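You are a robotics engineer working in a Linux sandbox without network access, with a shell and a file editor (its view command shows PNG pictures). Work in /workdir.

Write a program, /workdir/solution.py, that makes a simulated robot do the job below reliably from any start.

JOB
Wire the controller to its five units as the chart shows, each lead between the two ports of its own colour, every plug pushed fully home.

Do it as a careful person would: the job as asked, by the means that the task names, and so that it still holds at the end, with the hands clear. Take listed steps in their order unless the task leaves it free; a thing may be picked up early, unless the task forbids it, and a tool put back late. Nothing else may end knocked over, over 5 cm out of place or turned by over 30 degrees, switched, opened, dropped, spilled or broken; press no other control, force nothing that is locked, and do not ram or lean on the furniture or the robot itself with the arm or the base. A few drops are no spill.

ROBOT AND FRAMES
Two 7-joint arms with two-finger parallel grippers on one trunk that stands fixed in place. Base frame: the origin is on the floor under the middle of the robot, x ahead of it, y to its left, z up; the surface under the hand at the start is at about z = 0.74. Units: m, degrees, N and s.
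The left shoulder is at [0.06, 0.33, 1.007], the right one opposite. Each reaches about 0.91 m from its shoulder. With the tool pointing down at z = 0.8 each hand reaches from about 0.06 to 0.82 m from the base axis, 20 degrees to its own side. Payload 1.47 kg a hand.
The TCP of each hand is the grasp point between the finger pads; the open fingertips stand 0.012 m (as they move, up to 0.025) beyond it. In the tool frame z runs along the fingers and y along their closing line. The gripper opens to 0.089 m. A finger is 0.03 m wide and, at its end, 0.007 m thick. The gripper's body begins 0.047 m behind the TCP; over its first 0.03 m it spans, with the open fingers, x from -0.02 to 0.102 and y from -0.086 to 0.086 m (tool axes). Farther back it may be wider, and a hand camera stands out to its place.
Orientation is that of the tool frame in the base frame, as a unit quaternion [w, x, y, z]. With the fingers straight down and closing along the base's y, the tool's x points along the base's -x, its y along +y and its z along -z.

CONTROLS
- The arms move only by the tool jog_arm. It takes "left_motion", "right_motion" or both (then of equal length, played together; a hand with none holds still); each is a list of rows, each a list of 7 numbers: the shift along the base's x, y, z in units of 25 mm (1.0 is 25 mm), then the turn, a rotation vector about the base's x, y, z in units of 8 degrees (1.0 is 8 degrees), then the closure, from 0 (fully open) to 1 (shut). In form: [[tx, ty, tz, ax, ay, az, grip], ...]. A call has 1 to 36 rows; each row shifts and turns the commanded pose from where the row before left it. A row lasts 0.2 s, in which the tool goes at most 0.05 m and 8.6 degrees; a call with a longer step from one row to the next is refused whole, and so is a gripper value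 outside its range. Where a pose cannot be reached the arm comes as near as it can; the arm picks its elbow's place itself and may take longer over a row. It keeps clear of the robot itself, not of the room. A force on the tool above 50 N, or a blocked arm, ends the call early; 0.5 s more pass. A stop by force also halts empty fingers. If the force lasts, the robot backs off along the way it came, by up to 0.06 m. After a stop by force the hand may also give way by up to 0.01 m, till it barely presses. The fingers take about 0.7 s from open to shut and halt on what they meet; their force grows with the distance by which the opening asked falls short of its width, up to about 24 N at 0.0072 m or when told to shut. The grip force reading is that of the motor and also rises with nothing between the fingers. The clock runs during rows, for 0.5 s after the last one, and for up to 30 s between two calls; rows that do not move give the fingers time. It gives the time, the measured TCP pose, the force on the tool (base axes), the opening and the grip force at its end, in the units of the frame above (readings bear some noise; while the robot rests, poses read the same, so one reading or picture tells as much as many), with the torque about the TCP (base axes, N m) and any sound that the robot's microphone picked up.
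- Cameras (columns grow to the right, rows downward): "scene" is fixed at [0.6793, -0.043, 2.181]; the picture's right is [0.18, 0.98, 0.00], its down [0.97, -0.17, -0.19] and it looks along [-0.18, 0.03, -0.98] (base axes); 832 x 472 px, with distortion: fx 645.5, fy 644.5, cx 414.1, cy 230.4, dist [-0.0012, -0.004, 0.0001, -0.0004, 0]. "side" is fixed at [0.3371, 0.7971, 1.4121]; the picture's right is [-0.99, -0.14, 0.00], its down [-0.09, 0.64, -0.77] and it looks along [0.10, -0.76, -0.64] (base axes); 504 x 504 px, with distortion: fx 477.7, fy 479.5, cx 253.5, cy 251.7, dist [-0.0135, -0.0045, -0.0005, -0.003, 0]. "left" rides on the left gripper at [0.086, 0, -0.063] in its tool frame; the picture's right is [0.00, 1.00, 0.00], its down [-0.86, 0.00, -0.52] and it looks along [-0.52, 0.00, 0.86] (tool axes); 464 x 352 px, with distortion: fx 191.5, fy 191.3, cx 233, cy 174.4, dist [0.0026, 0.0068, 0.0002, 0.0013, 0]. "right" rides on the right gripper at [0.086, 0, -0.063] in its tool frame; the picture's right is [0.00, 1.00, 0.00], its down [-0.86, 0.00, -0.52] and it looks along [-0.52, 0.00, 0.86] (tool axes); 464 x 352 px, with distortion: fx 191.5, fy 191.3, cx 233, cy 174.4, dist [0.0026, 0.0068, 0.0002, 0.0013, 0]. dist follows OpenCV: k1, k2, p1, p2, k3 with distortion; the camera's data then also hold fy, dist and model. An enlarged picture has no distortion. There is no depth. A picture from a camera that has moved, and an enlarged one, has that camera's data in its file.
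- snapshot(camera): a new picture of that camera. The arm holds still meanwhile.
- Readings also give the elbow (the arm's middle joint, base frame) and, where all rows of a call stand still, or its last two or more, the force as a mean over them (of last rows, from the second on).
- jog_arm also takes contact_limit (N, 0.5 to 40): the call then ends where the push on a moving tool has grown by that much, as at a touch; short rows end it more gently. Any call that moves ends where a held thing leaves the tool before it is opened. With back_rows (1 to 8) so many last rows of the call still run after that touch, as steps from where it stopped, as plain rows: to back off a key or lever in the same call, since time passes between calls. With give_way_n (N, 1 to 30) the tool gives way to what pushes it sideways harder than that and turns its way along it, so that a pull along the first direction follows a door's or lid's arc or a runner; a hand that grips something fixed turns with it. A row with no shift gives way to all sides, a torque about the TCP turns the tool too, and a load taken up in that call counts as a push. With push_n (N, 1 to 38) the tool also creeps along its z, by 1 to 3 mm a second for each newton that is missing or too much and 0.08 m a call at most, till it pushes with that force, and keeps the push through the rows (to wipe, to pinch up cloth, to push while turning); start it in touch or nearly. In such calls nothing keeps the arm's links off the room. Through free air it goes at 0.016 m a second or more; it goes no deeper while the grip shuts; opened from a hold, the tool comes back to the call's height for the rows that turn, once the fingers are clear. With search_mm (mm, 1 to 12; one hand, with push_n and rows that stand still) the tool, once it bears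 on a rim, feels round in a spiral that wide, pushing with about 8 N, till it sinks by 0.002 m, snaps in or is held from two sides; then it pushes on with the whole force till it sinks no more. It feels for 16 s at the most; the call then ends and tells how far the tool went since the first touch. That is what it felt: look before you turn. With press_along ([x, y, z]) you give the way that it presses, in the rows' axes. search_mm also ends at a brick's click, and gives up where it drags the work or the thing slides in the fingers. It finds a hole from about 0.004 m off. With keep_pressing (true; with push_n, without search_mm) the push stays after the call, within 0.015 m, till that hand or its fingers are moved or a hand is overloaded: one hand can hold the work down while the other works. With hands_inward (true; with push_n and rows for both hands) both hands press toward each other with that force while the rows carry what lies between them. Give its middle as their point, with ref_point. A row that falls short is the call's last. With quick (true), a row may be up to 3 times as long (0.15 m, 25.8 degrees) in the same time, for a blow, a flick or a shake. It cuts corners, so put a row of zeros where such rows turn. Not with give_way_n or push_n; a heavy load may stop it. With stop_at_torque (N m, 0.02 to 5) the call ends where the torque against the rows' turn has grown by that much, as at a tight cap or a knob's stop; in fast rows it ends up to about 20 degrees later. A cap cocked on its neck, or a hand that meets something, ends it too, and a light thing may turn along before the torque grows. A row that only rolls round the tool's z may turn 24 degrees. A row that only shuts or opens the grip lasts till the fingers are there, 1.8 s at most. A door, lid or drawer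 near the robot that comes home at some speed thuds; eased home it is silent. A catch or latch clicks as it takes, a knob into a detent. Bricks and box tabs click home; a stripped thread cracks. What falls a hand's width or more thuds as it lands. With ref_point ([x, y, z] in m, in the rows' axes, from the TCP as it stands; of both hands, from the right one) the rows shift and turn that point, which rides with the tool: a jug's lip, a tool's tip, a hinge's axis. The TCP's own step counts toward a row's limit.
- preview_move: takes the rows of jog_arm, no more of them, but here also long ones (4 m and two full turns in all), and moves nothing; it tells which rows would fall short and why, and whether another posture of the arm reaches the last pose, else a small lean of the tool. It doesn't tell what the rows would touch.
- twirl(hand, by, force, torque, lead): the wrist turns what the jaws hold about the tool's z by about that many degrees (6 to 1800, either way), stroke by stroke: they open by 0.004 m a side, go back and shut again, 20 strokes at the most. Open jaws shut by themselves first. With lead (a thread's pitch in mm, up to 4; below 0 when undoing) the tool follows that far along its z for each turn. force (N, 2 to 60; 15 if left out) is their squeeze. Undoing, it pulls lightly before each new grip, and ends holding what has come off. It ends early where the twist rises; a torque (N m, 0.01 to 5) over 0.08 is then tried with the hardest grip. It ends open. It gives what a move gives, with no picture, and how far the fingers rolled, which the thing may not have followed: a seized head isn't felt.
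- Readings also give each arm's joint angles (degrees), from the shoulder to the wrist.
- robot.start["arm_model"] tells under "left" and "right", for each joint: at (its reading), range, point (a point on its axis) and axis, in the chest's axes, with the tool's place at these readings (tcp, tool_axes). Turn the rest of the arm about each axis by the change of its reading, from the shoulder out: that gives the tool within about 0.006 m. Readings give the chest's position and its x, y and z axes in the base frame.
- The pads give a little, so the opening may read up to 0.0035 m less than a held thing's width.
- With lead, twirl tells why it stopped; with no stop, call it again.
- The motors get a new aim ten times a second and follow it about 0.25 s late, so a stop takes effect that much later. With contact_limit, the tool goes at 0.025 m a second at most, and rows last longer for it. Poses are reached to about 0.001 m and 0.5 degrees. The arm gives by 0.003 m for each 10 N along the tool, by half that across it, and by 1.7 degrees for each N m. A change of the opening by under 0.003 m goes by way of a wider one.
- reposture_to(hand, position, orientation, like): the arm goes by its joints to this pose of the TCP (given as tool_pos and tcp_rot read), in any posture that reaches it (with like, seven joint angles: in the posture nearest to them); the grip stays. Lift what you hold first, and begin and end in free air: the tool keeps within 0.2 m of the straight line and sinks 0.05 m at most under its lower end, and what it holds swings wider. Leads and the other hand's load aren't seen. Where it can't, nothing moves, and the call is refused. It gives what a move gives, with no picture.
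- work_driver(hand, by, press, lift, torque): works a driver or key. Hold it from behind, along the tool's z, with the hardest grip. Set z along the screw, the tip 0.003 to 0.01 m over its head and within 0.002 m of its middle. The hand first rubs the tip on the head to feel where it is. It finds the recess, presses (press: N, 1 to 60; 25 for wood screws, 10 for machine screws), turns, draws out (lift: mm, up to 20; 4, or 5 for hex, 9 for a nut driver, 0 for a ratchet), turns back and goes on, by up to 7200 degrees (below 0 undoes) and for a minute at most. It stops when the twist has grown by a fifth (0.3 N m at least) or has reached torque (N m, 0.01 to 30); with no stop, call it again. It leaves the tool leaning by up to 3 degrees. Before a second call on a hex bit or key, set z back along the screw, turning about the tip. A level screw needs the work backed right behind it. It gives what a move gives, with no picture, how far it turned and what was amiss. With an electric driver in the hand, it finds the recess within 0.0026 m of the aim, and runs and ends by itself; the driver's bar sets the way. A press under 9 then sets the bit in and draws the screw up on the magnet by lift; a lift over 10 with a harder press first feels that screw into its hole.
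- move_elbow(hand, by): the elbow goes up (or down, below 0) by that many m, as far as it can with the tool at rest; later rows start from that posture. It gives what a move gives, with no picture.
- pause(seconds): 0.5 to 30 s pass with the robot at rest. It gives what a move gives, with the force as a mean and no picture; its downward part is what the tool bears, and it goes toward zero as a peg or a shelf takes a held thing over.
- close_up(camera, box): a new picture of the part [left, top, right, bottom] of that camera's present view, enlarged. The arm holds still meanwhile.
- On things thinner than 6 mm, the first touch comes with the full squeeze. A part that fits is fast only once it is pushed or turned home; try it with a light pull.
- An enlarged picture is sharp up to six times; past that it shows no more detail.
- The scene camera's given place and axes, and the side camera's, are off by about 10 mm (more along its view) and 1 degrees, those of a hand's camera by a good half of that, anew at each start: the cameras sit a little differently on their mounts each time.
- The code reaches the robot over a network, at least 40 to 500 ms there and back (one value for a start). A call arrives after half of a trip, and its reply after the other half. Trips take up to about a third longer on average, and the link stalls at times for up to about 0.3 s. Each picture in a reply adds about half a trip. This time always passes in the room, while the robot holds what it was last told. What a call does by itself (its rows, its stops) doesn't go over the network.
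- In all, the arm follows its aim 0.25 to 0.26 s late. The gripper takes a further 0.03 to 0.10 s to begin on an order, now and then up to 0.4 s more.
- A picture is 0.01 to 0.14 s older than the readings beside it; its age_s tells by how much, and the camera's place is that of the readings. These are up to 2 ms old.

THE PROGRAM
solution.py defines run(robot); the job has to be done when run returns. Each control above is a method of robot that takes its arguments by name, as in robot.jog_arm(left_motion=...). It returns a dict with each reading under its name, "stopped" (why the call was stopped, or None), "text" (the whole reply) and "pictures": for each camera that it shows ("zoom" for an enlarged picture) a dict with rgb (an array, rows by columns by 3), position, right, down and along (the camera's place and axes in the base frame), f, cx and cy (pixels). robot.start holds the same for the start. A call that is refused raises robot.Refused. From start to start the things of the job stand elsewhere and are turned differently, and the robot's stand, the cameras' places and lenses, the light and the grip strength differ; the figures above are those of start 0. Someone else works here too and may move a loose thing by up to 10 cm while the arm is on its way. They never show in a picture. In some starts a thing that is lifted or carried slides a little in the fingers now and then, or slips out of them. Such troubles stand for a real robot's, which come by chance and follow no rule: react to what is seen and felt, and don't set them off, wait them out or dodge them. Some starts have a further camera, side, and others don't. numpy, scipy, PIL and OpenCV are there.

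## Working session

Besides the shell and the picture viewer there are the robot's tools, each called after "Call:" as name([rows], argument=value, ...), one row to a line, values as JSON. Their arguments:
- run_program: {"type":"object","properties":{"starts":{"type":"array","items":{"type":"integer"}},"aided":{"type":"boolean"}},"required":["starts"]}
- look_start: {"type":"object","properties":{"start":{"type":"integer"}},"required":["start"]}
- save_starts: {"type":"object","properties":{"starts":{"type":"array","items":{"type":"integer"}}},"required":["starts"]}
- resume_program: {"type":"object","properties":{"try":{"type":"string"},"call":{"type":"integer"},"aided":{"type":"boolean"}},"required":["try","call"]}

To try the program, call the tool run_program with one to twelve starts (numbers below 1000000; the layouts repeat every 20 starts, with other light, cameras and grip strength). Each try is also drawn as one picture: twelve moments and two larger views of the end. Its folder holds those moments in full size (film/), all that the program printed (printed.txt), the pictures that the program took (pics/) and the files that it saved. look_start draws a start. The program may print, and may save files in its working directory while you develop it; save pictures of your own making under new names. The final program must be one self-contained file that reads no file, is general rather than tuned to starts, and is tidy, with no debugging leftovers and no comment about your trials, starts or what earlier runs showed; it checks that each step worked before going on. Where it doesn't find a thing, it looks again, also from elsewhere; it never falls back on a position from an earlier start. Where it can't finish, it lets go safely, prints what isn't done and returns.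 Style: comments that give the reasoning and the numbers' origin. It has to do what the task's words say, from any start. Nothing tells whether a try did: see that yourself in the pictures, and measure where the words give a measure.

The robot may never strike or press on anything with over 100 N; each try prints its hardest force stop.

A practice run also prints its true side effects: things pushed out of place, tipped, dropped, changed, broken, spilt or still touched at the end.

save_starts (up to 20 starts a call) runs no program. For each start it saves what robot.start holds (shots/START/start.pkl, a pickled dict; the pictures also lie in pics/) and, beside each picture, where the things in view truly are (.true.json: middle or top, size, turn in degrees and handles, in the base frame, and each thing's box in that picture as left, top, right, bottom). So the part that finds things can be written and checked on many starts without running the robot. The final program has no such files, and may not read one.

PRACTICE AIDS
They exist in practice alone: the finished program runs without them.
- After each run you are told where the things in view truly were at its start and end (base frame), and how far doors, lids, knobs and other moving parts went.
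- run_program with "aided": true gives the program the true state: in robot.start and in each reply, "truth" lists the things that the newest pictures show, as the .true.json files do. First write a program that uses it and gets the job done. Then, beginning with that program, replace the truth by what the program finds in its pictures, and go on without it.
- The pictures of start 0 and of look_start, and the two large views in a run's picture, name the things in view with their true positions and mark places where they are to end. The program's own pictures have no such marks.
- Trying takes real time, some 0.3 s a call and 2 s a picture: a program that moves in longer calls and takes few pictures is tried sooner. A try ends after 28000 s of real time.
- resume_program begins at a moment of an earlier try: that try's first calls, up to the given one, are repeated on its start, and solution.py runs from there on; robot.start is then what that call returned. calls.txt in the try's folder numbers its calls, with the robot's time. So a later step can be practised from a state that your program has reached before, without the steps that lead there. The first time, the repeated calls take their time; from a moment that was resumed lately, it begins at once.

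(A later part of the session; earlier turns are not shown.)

```bash
cd /workdir; cat src/p3_ports.py; 
```

```text
# ---------------------------------------------------------------------------- the ports

@dataclass(eq=False)
class Port:
    colour: str
    centre: np.ndarray
    heading: float               # the way a plug goes in
    sightings: list = field(default_factory=list)   # (view, its four corners in that view)

    def spot(self, across, up=0.0):
        """Points on the port's face."""
        across, up = np.asarray(across, float), np.asarray(up, float)
        return self.centre + across[..., None] * leftward(self.heading) + up[..., None] * UP

    def corners(self):
        return self.spot(np.array([-1, 1, 1, -1]) * FIELD_W / 2,
                         np.array([-1, -1, 1, 1]) * FIELD_H / 2)


def find_fields(view, colour, centres, heading):
    """Ports of one colour among a grid of possible centres, as (score, port), best first.

    A port shows its colour 3 mm inside each edge of its field and white 3 mm outside.
    The score is the worst of eight such comparisons; 1 is the contrast expected."""
    expected = np.array(KINDS[colour].contrast, np.float32)
    origin = Port(colour, np.zeros(3), heading)
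    score = np.full(centres.shape[:2], np.inf)
    for a, b, along in itertools.product((-1, 1), (-1, 1), (False, True)):
        edge = (a * FIELD_W / 2, b * 0.007) if along else (a * 0.011, b * FIELD_H / 2)
        step = origin.spot(a * 0.003 * along, b * 0.003 * (not along))
        middle = centres + origin.spot(*edge)
        change = view.sample(view.log, middle - step) - view.sample(view.log, middle + step)
        amount = change @ expected / (expected @ expected)
        astray = np.linalg.norm(change - amount[..., None] * expected, axis=-1)
        match = np.minimum(amount, 2.4 - amount) - 1.5 * astray / np.linalg.norm(expected)
        score = np.minimum(score, np.nan_to_num(match, nan=-1))
    # The score stays level for 3 mm to either side, so the middle of each patch is taken.
    found = [(score[patch].max(), Port(colour, centres[patch].mean(0), heading))
             for patch in patches(score > 0.35)]
    return sorted(found, key=lambda item: -item[0])


def port_grid(origin, heading, depths, acrosses):
    return (at_height(origin, PORT_Z) + depths[:, None, None] * ahead(heading)
            + acrosses[None, :, None] * leftward(heading))


def find_controller(view):
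    """The controller's ports: fields of different colours side by side, left one first.

    Grey is too faint to be sought over the whole bench, so it is left out here."""
    grid = port_grid(view.position, 0, np.arange(0.15, 0.45, 0.002), np.arange(-0.35, 0.35, 0.002))
    ports = [port for colour in KINDS if colour != 'grey'
             for _, port in find_fields(view, colour, grid, 0)[:3]]
    for row in itertools.combinations(sorted(ports, key=lambda port: -port.centre[1]), 4):
        steps = -np.diff([port.centre for port in row], axis=0)
        if (len({port.colour for port in row}) == 4 and np.all(abs(steps[:, 0]) < 0.015)
                and np.all(abs(steps[:, 1] - PORT_PITCH) < 0.008)):
            for port in row:
                port.heading = heading_of(steps.sum(0)) - 90
            return list(row)
    return None


def fit_edges(view, colour, corners, reach):
    """Moves the four sides of a field's outline onto the edges within reach (pixels)."""
    expected = np.array(KINDS[colour].contrast, np.float32)
    offsets = np.arange(-reach - 1.5, reach + 1.6, 0.25)
    lines = []
    for start, end in zip(corners, np.roll(corners, -1, 0)):
        normal = np.array([end[1] - start[1], start[0] - end[0]]) / np.linalg.norm(end - start)
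        normal *= np.sign(normal @ (start - corners.mean(0)))
        stations = start + np.linspace(0.15, 0.85, 15)[:, None] * (end - start)
        profiles = sample(view.log, stations[:, None] + offsets[:, None] * normal)
        if np.isnan(profiles).any():
            return None
        # Going outward the picture turns white; the edge is where it does so fastest.
        rise = ndimage.gaussian_filter1d(np.exp(profiles) @ -expected, 4, order=1, mode='nearest')
        weight = np.maximum(rise - 0.5 * rise.max(1, keepdims=True), 0) + 1e-9
        points = stations + (weight @ offsets / weight.sum(1))[:, None] * normal
        vx, vy, x, y = cv2.fitLine(points.astype(np.float32), cv2.DIST_L1, 0, 0.01, 0.01).ravel()
        lines.append(np.array([vy, -vx, vx * y - vy * x], float))
        if np.median(abs(points @ lines[-1][:2] + lines[-1][2])) > 0.5:
            return None
    meets = np.array([np.cross(lines[k - 1], lines[k]) for k in range(4)])
    return meets[:, :2] / meets[:, 2:]


def sight(view, port):
    """Finds a roughly known port in a view and notes the corners of its field."""
    near = np.arange(-0.022, 0.0221, 0.001)
    found = find_fields(view, port.colour, port_grid(port.centre, port.heading, near, near),
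                        port.heading)
    if not found:
        return False
    corners = view.project(found[0][1].corners())
    pixels_per_mm = np.linalg.norm(corners[1] - corners[2]) / FIELD_H / 1000
    for reach in (3 * pixels_per_mm, 2.5):
        corners = fit_edges(view, port.colour, corners, reach)
        if corners is None:
            return False
    port.sightings.append((view, corners))
    return True


def adjust(ports, hands):
    """Fits the ports' places, and the mounts of these hands' cameras, to all sightings.

    The arms' readings are true to 0.1 mm, so views from differently turned hands agree
    only with the right mounts. Returns the typical error that is left, in pixels."""
    ports = [port for port in ports if port.sightings]
    views = {view for port in ports for view, _ in port.sightings}

    def errors(values):
        mounts, places = np.split(values, [6 * len(hands)])
        for hand, mount in zip(hands, mounts.reshape(-1, 6)):
            hand.mount_error = mount.copy()
            for view in views:
                if view.side == hand.side:
                    view.correct(mount)
        misses = [mounts * 10]   # a weak pull toward the given mounts
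        for port, (x, y, heading) in zip(ports, places.reshape(-1, 3)):
            port.centre, port.heading = np.array([x, y, PORT_Z]), math.degrees(heading)
            misses += [(view.project(port.corners()) - seen).ravel() for view, seen in port.sightings]
        return np.concatenate(misses)

    guess = [hand.mount_error for hand in hands]
    guess += [[*port.centre[:2], math.radians(port.heading)] for port in ports]
    values = np.concatenate(guess)
    for loss in ('linear', 'soft_l1'):
        values = least_squares(errors, values, loss=loss, f_scale=0.4, x_scale=1e-3).x
    return float(np.median(abs(errors(values))))


# Views of the controller that calibrate a camera, each as the camera's distance, heading
# and elevation and the tool's pitch and roll. The turns are large because a shift of the
# camera on its mount shows only when the hand turns. Headings are those of the left hand,
# whose wrist turns far to the left and little to the right; the right one mirrors them.
CALIBRATION_VIEWS = [(0.24, 0, 55, 2, 0), (0.25, -22, 45, 15, 12), (0.27, 0, 33, 28, 0),
                     (0.21, 0, 48, 34, -12), (0.24, 38, 45, 15, 0), (0.24, 15, 52, 6, -18)]


class Rig:
    """The row of boxes: where it stands and where its ten ports are."""

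    def __init__(self):
        self.origin, self.heading = None, 0.0    # middle of the controller's face
        self.ports = []

    def point(self, left, depth, z=TABLE):
        """The place so far to the left of the controller's middle and so far in front of it."""
        left, depth = np.asarray(left, float)[..., None], np.asarray(depth, float)[..., None]
        return at_height(self.origin, z) + left * leftward(self.heading) - depth * ahead(self.heading)

    def left(self, points):
        return (points - self.origin) @ leftward(self.heading)

    def depth(self, points):
        return (self.origin - points) @ ahead(self.heading)

    def pair(self, colour):
        """The ports of one colour, left one first."""
        return sorted((port for port in self.ports if port.colour == colour),
                      key=lambda port: -self.left(port.centre))

    def controller_ports(self):
        return [port for port in self.ports if abs(self.left(port.centre)) < 2.6 * PORT_PITCH]

    def align(self, row):
        """The controller's ports lie on one face, and their line gives its heading best."""
        centres = np.array([port.centre for port in row])
        slope = np.polyfit(centres[:, 1], centres[:, 0], 1)[0]
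        self.origin, self.heading = centres.mean(0), -math.degrees(math.atan(slope))
        for port in row:
            port.heading = self.heading

    def locate(self, hand):
        for y, pitch in ((0.0, 20), (0.12, 20), (-0.12, 20), (0.0, 12), (0.0, 28)):
            hand.move(np.array([0.42, y, 0.98]), tool_axes(0, pitch))
            strip = [[x, y + side, PORT_Z] for x in (0.58, 0.70) for side in (-0.24, 0.24)]
            self.ports = find_controller(hand.look(strip)) or []
            if self.ports:
                return self.align(self.ports)
        raise Trouble('the controller was not found')

    def calibrate(self, hand):
        row = self.controller_ports()
        for further in (0.0, 0.03, -0.02):
            for distance, heading, elevation, pitch, roll in CALIBRATION_VIEWS:
                hand.face(self.origin, distance + further, self.heading + hand.sign * heading,
                          elevation, pitch, hand.sign * roll)
                view = hand.look([port.corners() for port in row], margin=12)
                for port in row:
                    sight(view, port)
            views = {view for port in row for view, _ in port.sightings if view.side == hand.side}
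            if len(views) >= 5 and adjust(row, [hand]) < 0.4:
                return self.align(row)
        raise Trouble(f'the {hand.side} camera could not be calibrated')

    def discover(self, hand, elevation):
        """Looks along the faces on this hand's side and adds the ports that are new."""
        for left in hand.sign * np.array([0.14, 0.34]):
            hand.face(self.point(left, 0, PORT_Z), 0.27, self.heading, elevation, 60 - elevation)
            view = hand.look(self.point(left + np.array([-0.15, 0.15]), 0, PORT_Z))
            grid = port_grid(self.point(left, 0), self.heading,
                             np.arange(-0.03, 0.03, 0.001), np.arange(-0.16, 0.16, 0.001))
            found = [item for colour in KINDS for item in find_fields(view, colour, grid, self.heading)]
            for _, port in sorted(found, key=lambda item: -item[0]):
                apart = all(np.linalg.norm(port.centre - known.centre) > 0.03 for known in self.ports)
                if apart and len(self.pair(port.colour)) < 2 and sight(view, port):
                    self.ports.append(port)

    def inspect(self, hand, port):
        """Measures a port from close by, with the hand turned as it will be for plugging in."""
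        for distance, elevation in ((0.20, 50), (0.22, 44), (0.24, 55)):
            hand.face(port.centre, distance, self.heading, elevation, 0)
            if sight(hand.look(port.corners(), margin=10), port):
                return
        self.ports.remove(port)  # it is looked for anew in the next round

    def survey(self, hands):
        for elevation in (42, 34, 50):
            for hand in hands:
                if self.origin is None:
                    self.locate(hand)
                if not hand.mount_error.any():
                    self.calibrate(hand)
                self.discover(hand, elevation)
                for port in sorted(self.ports, key=lambda port: -hand.sign * port.centre[1]):
                    if len(port.sightings) == 1:
                        self.inspect(hand, port)
                hand.park()
            if len(self.ports) == 2 * len(KINDS):
                break
        else:
            raise Trouble(f'only {len(self.ports)} ports were found')
        adjust(self.ports, hands)
        self.align(self.controller_ports())
```

```bash
cd /workdir; cat src/p4_leads.py; 
```

```text
# ---------------------------------------------------------------------------- the leads

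LEAD_Z = TABLE + 0.006           # between the middle of a lying cable and that of a plug
CABLE = 0.41                     # from boot to boot
CABLE_WIDTH = 0.004
CLEAR_PLUG, FAINT_PLUG = 1.1, 0.8   # least scores from match_plug


def disc(radius):
    return cv2.getStructuringElement(cv2.MORPH_ELLIPSE, (2 * round(radius) + 1,) * 2)


class Colours:
    """How much each pixel of a view looks like each lead, a boot or the bench (0 to 1)."""

    def __init__(self, view, bench):
        """bench: the log RGB of the bare bench in this view, which stands for the light."""
        self.view, self.bench = view, bench
        log = cv2.GaussianBlur(view.log, (0, 0), 0.7) - bench
        chroma = log[..., [0, 2]] - log[..., 1:2]
        brightness = log.mean(-1)
        millimetre = view.f * 0.001 / (view.position[2] - TABLE)
        tint = np.linalg.norm(chroma, axis=-1)
        self.score = {'boot': ramp(brightness, -0.55, -1.0) * ramp(tint, 0.6, 0.4),
                      'bench': ramp(brightness, -0.9, -0.6) * ramp(tint, 0.13, 0.07)}
        amounts = {}
        for colour, kind in KINDS.items():
            x, y = np.array(kind.chroma) / math.hypot(*kind.chroma)
            amounts[colour] = chroma @ np.float32([x, y])
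            astray = abs(chroma @ np.float32([-y, x]))
            # A gleam or a blurred thin cable keeps about half of the full colour.
            self.score[colour] = ramp(amounts[colour] - astray, 0.17, 0.45)
            if colour == 'grey':
                self.score[colour] = ramp(amounts[colour] - 0.5 * astray, 0.03, 0.11)
        # Grey is only a faint blue. It must be neither a blue thing's fringe, nor black,
        # nor the floor, which is as wide as it likes while a plug is 17 mm at the most.
        blue = cv2.dilate(ramp(amounts['blue'], 0.27, 0.38), disc(2))
        window = np.ones((round(15 * millimetre) * 2 + 1,) * 2, np.uint8)
        narrow = [cv2.morphologyEx(image, cv2.MORPH_TOPHAT, window)
                  for image in (amounts['grey'], brightness)]
        self.score['grey'] *= ((1 - blue) * ramp(brightness, -0.8, -0.5)
                               * np.maximum(ramp(narrow[0], 0.04, 0.10), ramp(narrow[1], 0.2, 0.4)))

    def at(self, colour, points, unseen=0.0):
        return np.nan_to_num(self.view.sample(self.score[colour], points), nan=unseen)

    def enlarged(self, view):
        """The colours of a close-up from the same place, which has an exposure of its own."""
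        pixels = view.lattice()
        change = sample(view.log, pixels) - self.view.sample(self.view.log, view.meet(pixels, TABLE))
        return Colours(view, self.bench + np.nanmedian(change, 0))


def read_colours(view, rig):
    """Takes the light from the bench itself, of which the leads hide only a small part."""
    pixels = view.lattice()
    points = view.meet(pixels, TABLE)
    bare = (abs(rig.depth(points) - 0.17) < 0.15) & (abs(rig.left(points)) < 0.6)
    values = sample(view.log, pixels[bare] if bare.sum() > 50 else pixels)
    return Colours(view, np.median(values, 0))


@dataclass(eq=False)
class Plug:
    centre: np.ndarray           # of its body
    heading: float
    port: Port = None            # the port that it sits in

    @property
    def axes(self):
        return np.array([ahead(self.heading), leftward(self.heading), UP]).T

    def along(self, distance):
        return self.centre + np.asarray(distance, float)[..., None] * ahead(self.heading)


def seated(port):
    """The plug that would sit home in a port, on a rim that stands 0.7 mm off the face."""
    return Plug(port.centre - (BODY / 2 + 0.0007) * ahead(port.heading), port.heading, port)


def level_grid(centre, xs, ys):
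    return centre + np.stack(np.broadcast_arrays(xs[:, None], ys[None, :], 0.0), -1)


def match_plug(colours, colour, near, reach):
    """The best fitting plug within reach of a point, as (score, plug).

    Seen from any side, a body's outline is even about its middle. So the picture is laid
    onto the level of that middle and compared, at every heading, with a body that has a
    boot behind it and bench around it. A plug in plain sight scores about 1.7."""
    kind = KINDS[colour]
    size = round(reach * 1000) + 36
    steps = np.arange(-size, size + 1) / 1000
    grid = level_grid(at_height(near, TABLE + kind.height / 2), steps, steps)
    images = [np.float32(colours.at(name, grid)) for name in (colour, 'boot', 'bench')]
    # The metal tip cannot be told from a grey body, so there it counts as a part of it.
    front = BODY / 2 + (kind.tip if colour == 'grey' else 0)
    offsets = level_grid(0, *[np.arange(-36, 37) / 1000] * 2)
    headings, fits = np.arange(0, 360, 5), []
    for heading in headings:
        a, b = offsets @ ahead(heading), abs(offsets @ leftward(heading))
        outside = np.maximum(np.maximum(a - front, -BODY / 2 - a), b - kind.width / 2)
        body = ramp(outside, 0.001, -0.003)
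        rim = ramp(abs(outside - 0.005), 0.004, 0.001)
        boot = ramp(np.hypot(a + BODY / 2 + 0.004, b), 0.005, 0.002)
        shapes = (body / body.sum() - rim / rim.sum(), 0.5 * boot / boot.sum(), 0.4 * rim / rim.sum())
        fits.append(sum(cv2.matchTemplate(image, np.float32(shape), cv2.TM_CCORR)
                        for image, shape in zip(images, shapes)))
    fits = np.array(fits)
    k, i, j = np.unravel_index(fits.argmax(), fits.shape)
    # The mean of all fits that are nearly as good is finer than the grid.
    turns, xs, ys = np.meshgrid(wrap(headings - headings[k]), steps[36:-36], steps[36:-36],
                                indexing='ij')
    weight = np.maximum(fits - fits.max() + 0.06, 0) * (abs(turns) < 30)
    weight *= np.hypot(xs - steps[36 + i], ys - steps[36 + j]) < 0.008
    turn, x, y = (np.average(values, weights=weight) for values in (turns, xs, ys))
    return float(fits.max()), Plug(grid[size, size] + [x, y, 0], wrap(headings[k] + turn))


def find_plugs(colours, colour, rig):
    """All that looks like a loose plug of one colour in a view, as (score, plug)."""
    grid = rig.point(np.arange(-0.66, 0.66, 0.002)[:, None], np.arange(-0.2, 0.35, 0.002), LEAD_Z)
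    paint = colours.at(colour, grid)
    beside_rig = abs(rig.left(grid)) > max(abs(rig.left(port.centre)) for port in rig.ports) + 0.05
    paint *= (rig.depth(grid) > 0.003) | beside_rig
    # Only a body fills most of a 14 mm disc; a cable fills half of it at the most.
    filled = cv2.filter2D(paint, -1, disc(3) / disc(3).sum())
    spots = [grid[patch] for patch in patches(filled > 0.68)]
    spots = sorted((spot for spot in spots if len(spot) < 500), key=len)[-5:]
    return [match_plug(colours, colour, spot.mean(0), 0.016) for spot in spots]


class Lead:
    """Two plugs and a cable, as one line of points from tip to tip with a radius each."""

    def __init__(self, colour, plugs, cable):
        self.colour, self.plugs = colour, plugs
        kind = KINDS[colour]
        stations = np.arange(-BODY / 2 - BOOT, BODY / 2 + kind.tip, 0.002)
        radii = np.where(abs(stations) <= BODY / 2, kind.width / 2, 0.004)
        cable = resample(cable)
        self.line = np.vstack([plugs[0].along(stations)[::-1], cable, plugs[1].along(stations)])
        self.radius = np.r_[radii[::-1], np.full(len(cable), CABLE_WIDTH / 2), radii]
        self.is_cable = self.radius == CABLE_WIDTH / 2
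        self.covers = []         # (colour, point) wherever another lead lies on this one

    @property
    def wired(self):
        return all(plug.port for plug in self.plugs)

    def clearance(self, points):
        """Level distance of each point from this lead's surface, and the nearest station."""
        distance, station = cKDTree(self.line[:, :2]).query(points[..., :2])
        return distance - self.radius[station], station

    def tangents(self):
        tangents = np.gradient(ndimage.gaussian_filter1d(self.line[:, :2], 2, axis=0), axis=0)
        return tangents / np.linalg.norm(tangents, axis=1, keepdims=True)

    def on_left(self, points):
        """Which points lie to the left of the line, seen from the first plug toward the second."""
        nearest = self.clearance(points)[1]
        way, offset = self.tangents()[nearest], points - self.line[nearest]
        return way[..., 0] * offset[..., 1] > way[..., 1] * offset[..., 0]


def trace_lead(colours, colour, plugs):
    """The smooth line of a cable's length from one plug's boot to the other's that keeps
    best to its colour. The best few hundred lines are grown together, step by step."""
    first, second = plugs
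    step = 0.008
    turns = np.radians([0, 3, -3, 7, -7, 12, -12, 19, -19, 28, -28])
    start, goal = (plug.along(-BODY / 2 - BOOT) for plug in (first, second))
    view = colours.view
    score = cv2.GaussianBlur(colours.score[colour], (0, 0), 1.0)
    points, angles = start[None], np.radians([first.heading + 180])
    costs, history, best = np.zeros(1), [], (np.inf, None, None)
    for count in range(1, round(1.12 * CABLE / step)):
        parents = np.repeat(np.arange(len(points)), len(turns))
        turn = np.tile(turns, len(points))
        angles = angles[parents] + turn
        strides = step * np.stack([np.cos(angles), np.sin(angles), 0 * angles], -1)
        points = points[parents] + strides
        # From a port the cable comes down to the bench within about 0.13 m.
        points[:, 2] = LEAD_Z + max(
            (plug.centre[2] - LEAD_Z) * (1 + math.cos(math.pi * min(max(run, 0) / 0.13, 1))) / 2
            for plug, run in ((first, count * step), (second, CABLE - count * step)))
        seen = np.nan_to_num(view.sample(score, np.array([points, points - strides / 2])), nan=0.4)
        costs = costs[parents] + 1 - seen.mean(0) + 1.2 * turn ** 2
        gaps = np.linalg.norm((points - goal)[:, :2], axis=1)
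        ranks = costs + 300 * np.maximum(gaps - (1.1 * CABLE - count * step), 0)
        order = np.argsort(ranks)
        cells = np.round(np.c_[points[order, :2] / 0.003, angles[order] / 0.15])
        keep = order[np.sort(np.unique(cells, axis=0, return_index=True)[1])[:400]]
        points, angles, costs = points[keep], angles[keep], costs[keep]
        history.append((points, parents[keep]))
        totals = (costs + 400 * gaps[keep] + 40 * abs(count * step - CABLE)
                  + 3 * (1 - np.cos(angles - math.radians(second.heading))))
        if totals.min() < best[0]:
            best = totals.min(), count, totals.argmin()
    line, index = [], best[2]
    for points, parents in history[best[1] - 1::-1]:
        line.append(points[index])
        index = parents[index]
    return Lead(colour, plugs, np.array([start, *line[:0:-1], goal]))


def contacts(first, second):
    """The stretches where two leads cross or touch, as pairs of arrays of stations."""
    gap, nearest = second.clearance(first.line)
    found = [np.flatnonzero(patch) for patch in patches(gap - first.radius < 0.003)]
    return [(own, np.arange(nearest[own].min(), nearest[own].max() + 1)) for own in found]


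def hidden_places(colours, lead, stations, other):
    """Where a lead vanishes round about these stations, as (share that still shows, point)."""
    stations = np.arange(max(stations[0] - 5, 0), min(stations[-1] + 6, len(lead.line)))
    line = lead.line[stations]
    normals = lead.tangents()[stations] @ np.array([[0, 1, 0], [-1, 0, 0]])
    across = line[:, None] + np.arange(-0.007, 0.007, 0.00025)[:, None] * normals[:, None]
    shown = colours.at(lead.colour, across, unseen=1).sum(1) * 0.00025 / CABLE_WIDTH
    # A plug's boot and tip have no colour to go by. It is taken to lie beneath whatever runs
    # across it, unless that vanishes outright. The boot's end is known to some millimetres.
    plug = ~ndimage.binary_erosion(lead.is_cable, iterations=3)[stations]
    shown[plug] = np.where(other.clearance(line[plug])[0] < 0, 0.3, 1)
    return [(shown[patch].min(), line[patch].mean(0)) for patch in patches(shown < 0.4)]


def crossings(colours, leads, stretches):
    """The crossings in one stretch of contact, as (the lower lead's index, point).

    A cable that passes beneath another one vanishes, while the upper one keeps at least half
    of its width. Two that are twisted round each other vanish in turn."""
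    places = [(shown, k, point) for k in (0, 1)
              for shown, point in hidden_places(colours, leads[k], stretches[k], leads[1 - k])]
    found = []
    for _, k, point in sorted(places, key=lambda place: place[0]):
        if all(np.linalg.norm(point - known) > 0.012 for _, known in found):
            found.append((k, point))
    # A lead that leaves on the side it came from has not crossed once: that was a shadow.
    before, after = leads[1].on_left(leads[0].line[stretches[0][[0, -1]]])
    return [] if len(found) == 1 and before == after else found


# ---------------------------------------------------------------------------- a plug from close by

CORNER = 0.003                   # radius of a body's long edges
BOOT_RADII = 0.0044, 0.0029      # at the body and at the cable
FITTING_PLUG = 0.28              # fit_plug scores 0.4 or more on a plug, 0.1 on an empty port


def outline(colour):
    """The edges that show from above and behind, as short strokes in the plug's own axes
    (ahead, left, up), and which of the strokes border on the black boot."""
    def arc(along, radius, start, end, left=0.0, up=0.0):
        angles = np.radians(np.linspace(start, end, 6))
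        return np.c_[np.full(6, along), left + radius * np.cos(angles), up + radius * np.sin(angles)]

    kind, end = KINDS[colour], BODY / 2 - 0.0003
    left, up = kind.width / 2 - CORNER, kind.height / 2 - CORNER
    lines = [[arc(-BODY / 2, BOOT_RADII[0], 90, 0), arc(-BODY / 2 - BOOT, BOOT_RADII[1], 0, -35)],
             [arc(-BODY / 2 - BOOT, CABLE_WIDTH / 2, 0, 90)],
             [[-end, 0, up + CORNER], arc(-end, CORNER, 90, 0, left, up), arc(-end, CORNER, 0, -70, left, -up)],
             [[end, 0, up + CORNER], arc(end, CORNER, 90, 0, left, up), [-end / 2, left + CORNER, up]]]
    if colour == 'grey':
        # Its flat tip, 12 mm wide, would otherwise be taken for the end of the body.
        lines.append([[BODY / 2 + kind.tip, 0, 0.0008], [BODY / 2 + kind.tip, 0.006, 0.0008]])
    strokes, black = [], []
    for k, line in enumerate(lines):
        line = resample(np.vstack(line), 0.0012)
        half = np.stack([line[:-1], line[1:]], 1)
        strokes += [half, half[:, ::-1] * [1, -1, 1]]
        black += [k < 2] * 2 * len(half)
    return np.concatenate(strokes), np.array(black)


def fit_plug(view, colour, centre, axes, spread):
    """The pose whose outline lies best on a picture's edges, as (score, centre, axes).

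    spread: by how much it may differ from the given pose, in three shifts and three turns
    along the plug's own axes. Each round scatters poses round the best ones so far and
    judges them in a sharper picture."""
    strokes, black = outline(colour)
    millimetre = view.f * 0.001 / np.linalg.norm(centre - view.position)
    image = np.exp(view.log - np.nanmean(view.sample(view.log, centre + strokes[:, 0] @ axes.T)))
    random = np.random.default_rng(0)
    mean, scatter = np.zeros(6), np.eye(6)
    for count in range(14):
        reach = millimetre * max(min(400 * max(spread[:3]), 2.5) * 0.75 ** count, 0.25)
        blurred = cv2.GaussianBlur(image, (0, 0), max(0.6 * reach, 1.0))
        tries = random.multivariate_normal(mean, scatter, 480)
        shifts, turns = np.hsplit(tries * spread, 2)
        turned = np.einsum('nij,skj->nski', Rotation.from_rotvec(turns, degrees=True).as_matrix(), strokes)
        ends = view.project(centre + (turned + shifts[:, None, None]) @ axes.T)
        across = (ends[:, :, 1] - ends[:, :, 0])[..., ::-1] * [1, -1]
        across *= reach / np.linalg.norm(across, axis=-1, keepdims=True)
        inner, outer = (cv2.remap(blurred, np.float32(ends.mean(2) + side * across), None, cv2.INTER_LINEAR,
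                                  borderMode=cv2.BORDER_REPLICATE) for side in (1, -1))
        contrast = np.where(black, (outer - inner).sum(-1) / math.sqrt(3),
                            np.linalg.norm(outer - inner, axis=-1))
        # No single strong edge may outvote the others, and the given pose wins a tie.
        scores = (contrast / (abs(contrast) + 0.6)).mean(1) - 0.002 * (tries ** 2).sum(1)
        best = tries[np.argsort(-scores)[:40]]
        mean, scatter = best.mean(0), 0.9 * np.cov(best.T) + 0.3 * scatter
    shift, turn = np.split(mean * spread, 2)
    return scores.max(), centre + axes @ shift, axes @ Rotation.from_rotvec(turn, degrees=True).as_matrix()
```

```bash
cd /workdir; cat src/p5_plan.py; 
```

```text
# ---------------------------------------------------------------------------- planning
#
# A lead is moved one plug at a time, like a walking person's feet. Leads that are hooked into
# each other would pull their plugs out, so hooks are undone first. Two rules then keep new
# ones from forming: only a lead with nothing on top of it is moved, and a lead is wired only
# once no loose lead lies where its loop will come down.

SPAN_MOST = 0.30                 # farther apart, one plug drags the other along
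SPAN_LEAST = 0.07                # nearer, the cable's bend throws a loose plug over
SPAN_REST = 0.104                # a lead left to itself lies as a U this wide
WORK_SIDE = 0.52                 # plugs are laid down this far from the middle at the most,
WORK_DEPTH = 0.27                # and this far in front: the bench ends at 0.65 and 0.335


def sketch(colour, plugs):
    """How a lead would lie between two plugs: a cubic curve of the cable's length."""
    t = np.linspace(0, 1, 40)[:, None]
    start, end = (plug.along(-BODY / 2 - BOOT) for plug in plugs)
    for handle in np.arange(0.05, 0.3, 0.01):
        first, second = (plug.along(-BODY / 2 - BOOT - handle) for plug in plugs)
        cable = (1 - t) ** 3 * start + 3 * t * (1 - t) * ((1 - t) * first + t * second) + t ** 3 * end
        if np.linalg.norm(np.diff(cable, axis=0), axis=1).sum() > CABLE:
            break
    return Lead(colour, plugs, cable)


def crowding(spots, heading, colour, others):
    """A cost for laying a plug down at each spot; infinite where it has no room.

    Its body must lie on bare bench. The fingers need 23 mm beside its axis, and can
    reach over a lying cable but neither over a plug nor over a cable in the air."""
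    stations = np.r_[-0.07, -0.05, np.linspace(-0.028, BODY / 2 + KINDS[colour].tip, 8)]
    points = spots[:, None] + stations[:, None] * ahead(heading)
    cost = np.zeros(len(spots))
    for other in others:
        gap, nearest = other.clearance(points)
        tall = ~other.is_cable[nearest] | (other.line[nearest, 2] > LEAD_Z + 0.006)
        spare = gap - np.where(tall, 0.020, 0.011)
        cost += np.where(spare[:, 2:].min(1) < 0, np.inf, ramp(spare[:, 2:].min(1), 0.018, 0))
        # The stiff cable would tip the plug if it had to climb right behind it.
        cost += (ramp(gap[:, :2], 0.012, 0.004) * np.where(tall[:, :2], 0.8, 0.2)).max(1)
    return cost


def strain(span):
    """A cost for having the two plugs of a lead so far apart."""
    cost = (0.3 * (ramp(span, SPAN_MOST - 0.04, SPAN_MOST) + ramp(span, SPAN_REST, SPAN_LEAST))
            + np.where(span > SPAN_MOST, 3 + 30 * (span - SPAN_MOST), 0))
    return np.where((span > CABLE) | (span < 0.04), np.inf, cost)


def gap_between(first, second):
    return (second.clearance(first.line)[0] - first.radius).min()


def arrived(plug, goal):
    if goal.port or plug.port:
        return plug.port is goal.port
    return np.linalg.norm((plug.centre - goal.centre)[:2]) < 0.022


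def reached(lead, goals):
    return all(any(arrived(plug, goal) for plug in lead.plugs) for goal in goals)


def above(leads, colour):
    """The colours that lie on a lead, or on those that do. Its own is among them if it is hooked."""
    found, new = set(), {colour}
    while new:
        new = {upper for lower in new for upper, _ in leads[lower].covers} - found
        found |= new
    return found


def loose_ends(leads):
    """Each end that lies on a lead which in turn lies on it, as far back as the end is free:
    (lead, plug, the point where it comes out from beneath, the leads that it then crosses)."""
    for colour, lead in leads.items():
        hooked = above(leads, colour)
        if colour not in hooked:
            continue
        pinned = [lead.clearance(point)[1] for _, point in lead.covers]
        for plug, root, way in zip(lead.plugs, (min(pinned), max(pinned)), (-1, 1)):
            crossed = [other for other in leads.values() for upper, point in other.covers
                       if upper == colour and way * (lead.clearance(point)[1] - root) > 0]
            # An end that comes round a whole loop cannot be swung like a straight one.
            length = abs(root - (way > 0) * len(lead.line)) * 0.002
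            straight = length < 0.1 + np.linalg.norm(plug.centre - lead.line[root]) * 1.2
            if straight and not plug.port and any(other.colour in hooked for other in crossed):
                yield lead, plug, lead.line[root], crossed


def plan_unhooking(rig, hands, leads, reluctance):
    """The easiest move that takes a crossing out of a hook, as (hand, colour, plug, to).

    The free end is swung back, about the point where it is pinned, over the leads that it lies
    on. The side of a lead that it must come down on follows from how often it crosses it now."""
    options = [(np.inf, None)]
    for lead, plug, pivot, crossed in loose_ends(leads):
        others = [other for other in leads.values() if other is not lead]
        hooked, twin = above(leads, lead.colour), lead.plugs[plug is lead.plugs[0]]
        changes = np.arange(-0.05, 0.051, 0.01)
        radii = np.maximum(np.linalg.norm((plug.centre - pivot)[:2]) + changes, 0.08)
        for heading in rig.heading + np.arange(-60, 61, 3):
            spots = at_height(pivot, LEAD_Z) + radii[:, None] * ahead(heading)
            strands = spots[:, None] - np.linspace(0, radii - 0.06, 30).T[..., None] * ahead(heading)
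            span = np.linalg.norm((spots - twin.centre)[:, :2], axis=1)
            cost = (crowding(spots, heading, lead.colour, others) + strain(span) + 10 * abs(changes)
                    + abs(heading - rig.heading) / 60)
            for other in others:
                changed = other.on_left(spots) != other.on_left(plug.centre)
                still = (changed != crossed.count(other) % 2) & (other in crossed)
                still |= other.clearance(strands)[0].min(1) < 0
                cost[still] += np.inf if other.colour in hooked else 1
            cost[(rig.depth(spots) < 0.06) | (rig.depth(spots) > WORK_DEPTH)] = np.inf
            for hand in hands:
                target = Plug(spots[cost.argmin()], hand.nearest_heading(spots[cost.argmin()], heading))
                if hand.reaches(plug.centre) and hand.reaches(target.centre):
                    total = (cost.min() + reluctance(hand, plug) + abs(target.heading - heading) / 10
                             + max(-hand.sign * target.centre[1], 0))
                    options.append((total, (hand, lead.colour, plug, target)))
    return min(options, key=lambda option: option[0])[1]


class Ordering:
    """Finds the order in which to wire the leads, and which to lay aside first, and where.

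    Costs count plugs carried, roughly. A step is (colour, the goals of its two plugs)."""

    def __init__(self, rig, leads, impatience):
        """impatience is added to the cost of laying a lead aside."""
        self.rig, self.leads, self.impatience = rig, leads, impatience
        self.final = {colour: sketch(colour, [seated(port) for port in rig.pair(colour)])
                      for colour in leads}
        # Red has the largest plugs, so where it fits any lead does.
        half = SPAN_REST / 2
        self.asides = [sketch('red', [Plug(rig.point(left + side, depth, LEAD_Z), rig.heading)
                                      for side in (half, -half)])
                       for left in np.arange(half - WORK_SIDE, WORK_SIDE - half, 0.03)
                       for depth in (0.10, 0.19, WORK_DEPTH)]
        spots = np.array([plug.centre for lead in self.asides for plug in lead.plugs])
        # Far in front a loop hangs over the bench's edge and tips its plugs.
        self.overhang = 2 * ramp(rig.depth(spots[::2]), 0.14, WORK_DEPTH)
        self.crowded = functools.cache(
            lambda lead: crowding(spots, rig.heading, 'red', [lead]).reshape(-1, 2).sum(1))
        self.overlap = functools.cache(lambda first, second: gap_between(first, second) < 0.012)
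        self.middle = functools.cache(
            lambda lead: np.mean([rig.left(plug.centre) for plug in lead.plugs]))

    def walk(self, start, end):
        """Each plug is carried once, and more often if the way is longer than a stride."""
        return 1 + max(1, abs(self.middle(start) - self.middle(end)) / 0.1)

    def options(self, colour, lying):
        """Where a lead could go next, as (cost, how it would lie)."""
        lead, final = lying[colour], self.final[colour]
        others = [lying[other] for other in lying if other != colour]
        loose = [other for other in lying if other != colour and not lying[other].wired]

        def effort(target):
            low, high = sorted((self.middle(lead), self.middle(target)))
            passed = sum(low < self.middle(lying[other]) < high for other in loose)
            return self.walk(lead, target) + passed

        # Rules are broken, at a high cost, only where nothing else helps.
        yield effort(final) + 12 * sum(self.overlap(final, lying[other]) for other in loose), final
        if any(plug.port for plug in lead.plugs):
            return
        costs = sum(map(self.crowded, others)) + self.overhang + self.impatience
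        places = [(cost + effort(aside), aside) for cost, aside in zip(costs, self.asides)
                  if np.isfinite(cost)]
        # A dearer place is worth a thought only if it gets in the way of other things.
        tried = []
        for cost, aside in sorted(places, key=lambda place: place[0] + self.walk(place[1], final)):
            on = {lying[other] for other in loose if self.overlap(aside, lying[other])}
            hinders = on | {other for other in loose if self.overlap(aside, self.final[other])}
            if not any(known <= hinders for known in tried) and not reached(lead, aside.plugs):
                tried.append(hinders)
                yield cost + len(on), aside

    def search(self, haste):
        """A best-first search, which takes the sooner what looks good the greater the haste."""
        # A hook is undone when its turn comes, so here it holds up neither of its leads.
        covered = frozenset((colour, upper) for colour, lead in self.leads.items()
                            for upper, _ in lead.covers if colour not in above(self.leads, upper))
        ticket, visited = itertools.count(), set()
        queue = [(0, next(ticket), 0, self.leads, covered, [])]
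        while len(visited) < 1000:   # some seconds of thought
            _, _, spent, lying, covered, steps = heapq.heappop(queue)
            todo = [colour for colour in lying if not lying[colour].wired]
            if not todo:
                return steps
            if (*lying.values(), covered) in visited:
                continue
            visited.add((*lying.values(), covered))
            for colour in todo:
                pinned = 15 * sum(lower == colour for lower, _ in covered)
                for cost, target in self.options(colour, lying):
                    after, total = {**lying, colour: target}, spent + cost + pinned
                    pairs = {pair for pair in covered if colour not in pair}
                    if not target.wired:
                        pairs |= {(other, colour) for other in todo
                                  if other != colour and self.overlap(target, lying[other])}
                    to_come = sum(self.walk(after[other], self.final[other])
                                  for other in todo if not after[other].wired)
                    heapq.heappush(queue, (total + haste * to_come, next(ticket), total, after,
                                           frozenset(pairs), steps + [(colour, target.plugs)]))
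        return None

    def steps(self):
        haste = 1.2
        while (steps := self.search(haste)) is None:
            haste *= 1.6
        return steps


def left_first(lead, rig):
    """The plugs in the order that leaves the cable without a curl once both point ahead."""
    angles = np.unwrap(np.arctan2(*lead.tangents().T[::-1]))
    first, second = (wrap(plug.heading - rig.heading) for plug in lead.plugs)
    turn = math.degrees(angles[-8] - angles[7]) - (second - first)
    return lead.plugs if turn > 0 else lead.plugs[::-1]


def outdated(task, planned, leads):
    """Whether a lead has got to its goals, or another one no longer lies as it did."""
    colour, goals = task
    if planned.keys() != leads.keys():
        return True
    shifts = [min(np.linalg.norm(plug.centre - old.centre) for old in planned[other].plugs)
              for other in leads if other != colour for plug in leads[other].plugs]
    return max(shifts, default=0) > 0.04 or reached(leads[colour], goals)


def plan_step(rig, hands, leads, colour, goals, reluctance):
    """The first of the fewest moves that bring both plugs to their goals, in the same form.

    reluctance(hand, plug) is an added cost for taking that plug with that hand now."""
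    plugs = left_first(leads[colour], rig)
    if any(plug.port and plug.port is not goal.port for plug, goal in zip(plugs, goals)):
        plugs = plugs[::-1]
    others = [lead for lead in leads.values() if lead.colour != colour]
    places, costs = [*plugs, *goals], [np.inf, np.inf, 0.0, 0.0]
    for left in np.arange(-WORK_SIDE, WORK_SIDE + 0.001, 0.0125):
        for depths in (np.arange(0.08, 0.175, 0.01), np.arange(0.18, WORK_DEPTH + 0.001, 0.01)):
            spots = rig.point(left, depths, LEAD_Z)
            cost = crowding(spots, rig.heading, colour, others) + 4 * abs(depths - 0.13)
            if np.isfinite(cost.min()):
                places.append(Plug(spots[cost.argmin()], rig.heading))
                costs.append(cost.min())
    centres = np.array([place.centre for place in places])
    apart = np.linalg.norm(centres[:, None, :2] - centres[:, :2], axis=-1)
    lefts = rig.left(centres)
    # stance[a, b]: the cost of having the left plug at a and the right one at b.
    stance = strain(apart) + np.where(lefts[:, None] - lefts < SPAN_LEAST, 8, 0)
    # carry[h, a, b]: the cost of hand h taking a plug from a to b.
    carry = np.full((len(hands), *apart.shape), np.inf)
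    for cost, hand in zip(carry, hands):
        able = np.array([hand.reaches(centre) for centre in centres])
        across = np.maximum(-hand.sign * centres[:, 1], 0)
        cost[np.ix_(able, able)] = (1 + np.array(costs) + apart + across + across[:, None])[np.ix_(able, able)]
        cost[[bool(place.port) for place in places]] = np.inf
        for k, plug in enumerate(plugs):
            cost[k] += reluctance(hand, plug)
    either = carry.min(0)
    barred = [np.where(np.arange(len(places)) == 3 - k, np.inf, either) for k in (0, 1)]
    remaining = np.full(apart.shape, np.inf)
    remaining[np.ix_(*[[2 + k] + [k] * int(arrived(plugs[k], goals[k])) for k in (0, 1)])] = 0
    for _ in range(10):
        then = remaining + stance
        remaining = np.minimum(remaining, np.minimum((barred[0][:, :, None] + then[None]).min(1),
                                                     (barred[1][None] + then[:, None]).min(2)))
    then = remaining + stance
    first = np.array([barred[0][0] + then[:, 1], barred[1][1] + then[0]])
    if not np.isfinite(first.min()):
        return None
    k, to = np.unravel_index(first.argmin(), first.shape)
    hand, target = hands[carry[:, k, to].argmin()], places[to]
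    if not target.port:
        # Stretched, the cable turns its plugs outward; laid down so, a plug stays put.
        outward = (1 - 2 * k) * 25 * ramp(apart[to, 1 - k], 0.15, SPAN_MOST)
        target = Plug(target.centre, hand.nearest_heading(target.centre, rig.heading + outward))
    return hand, colour, plugs[k], target
```

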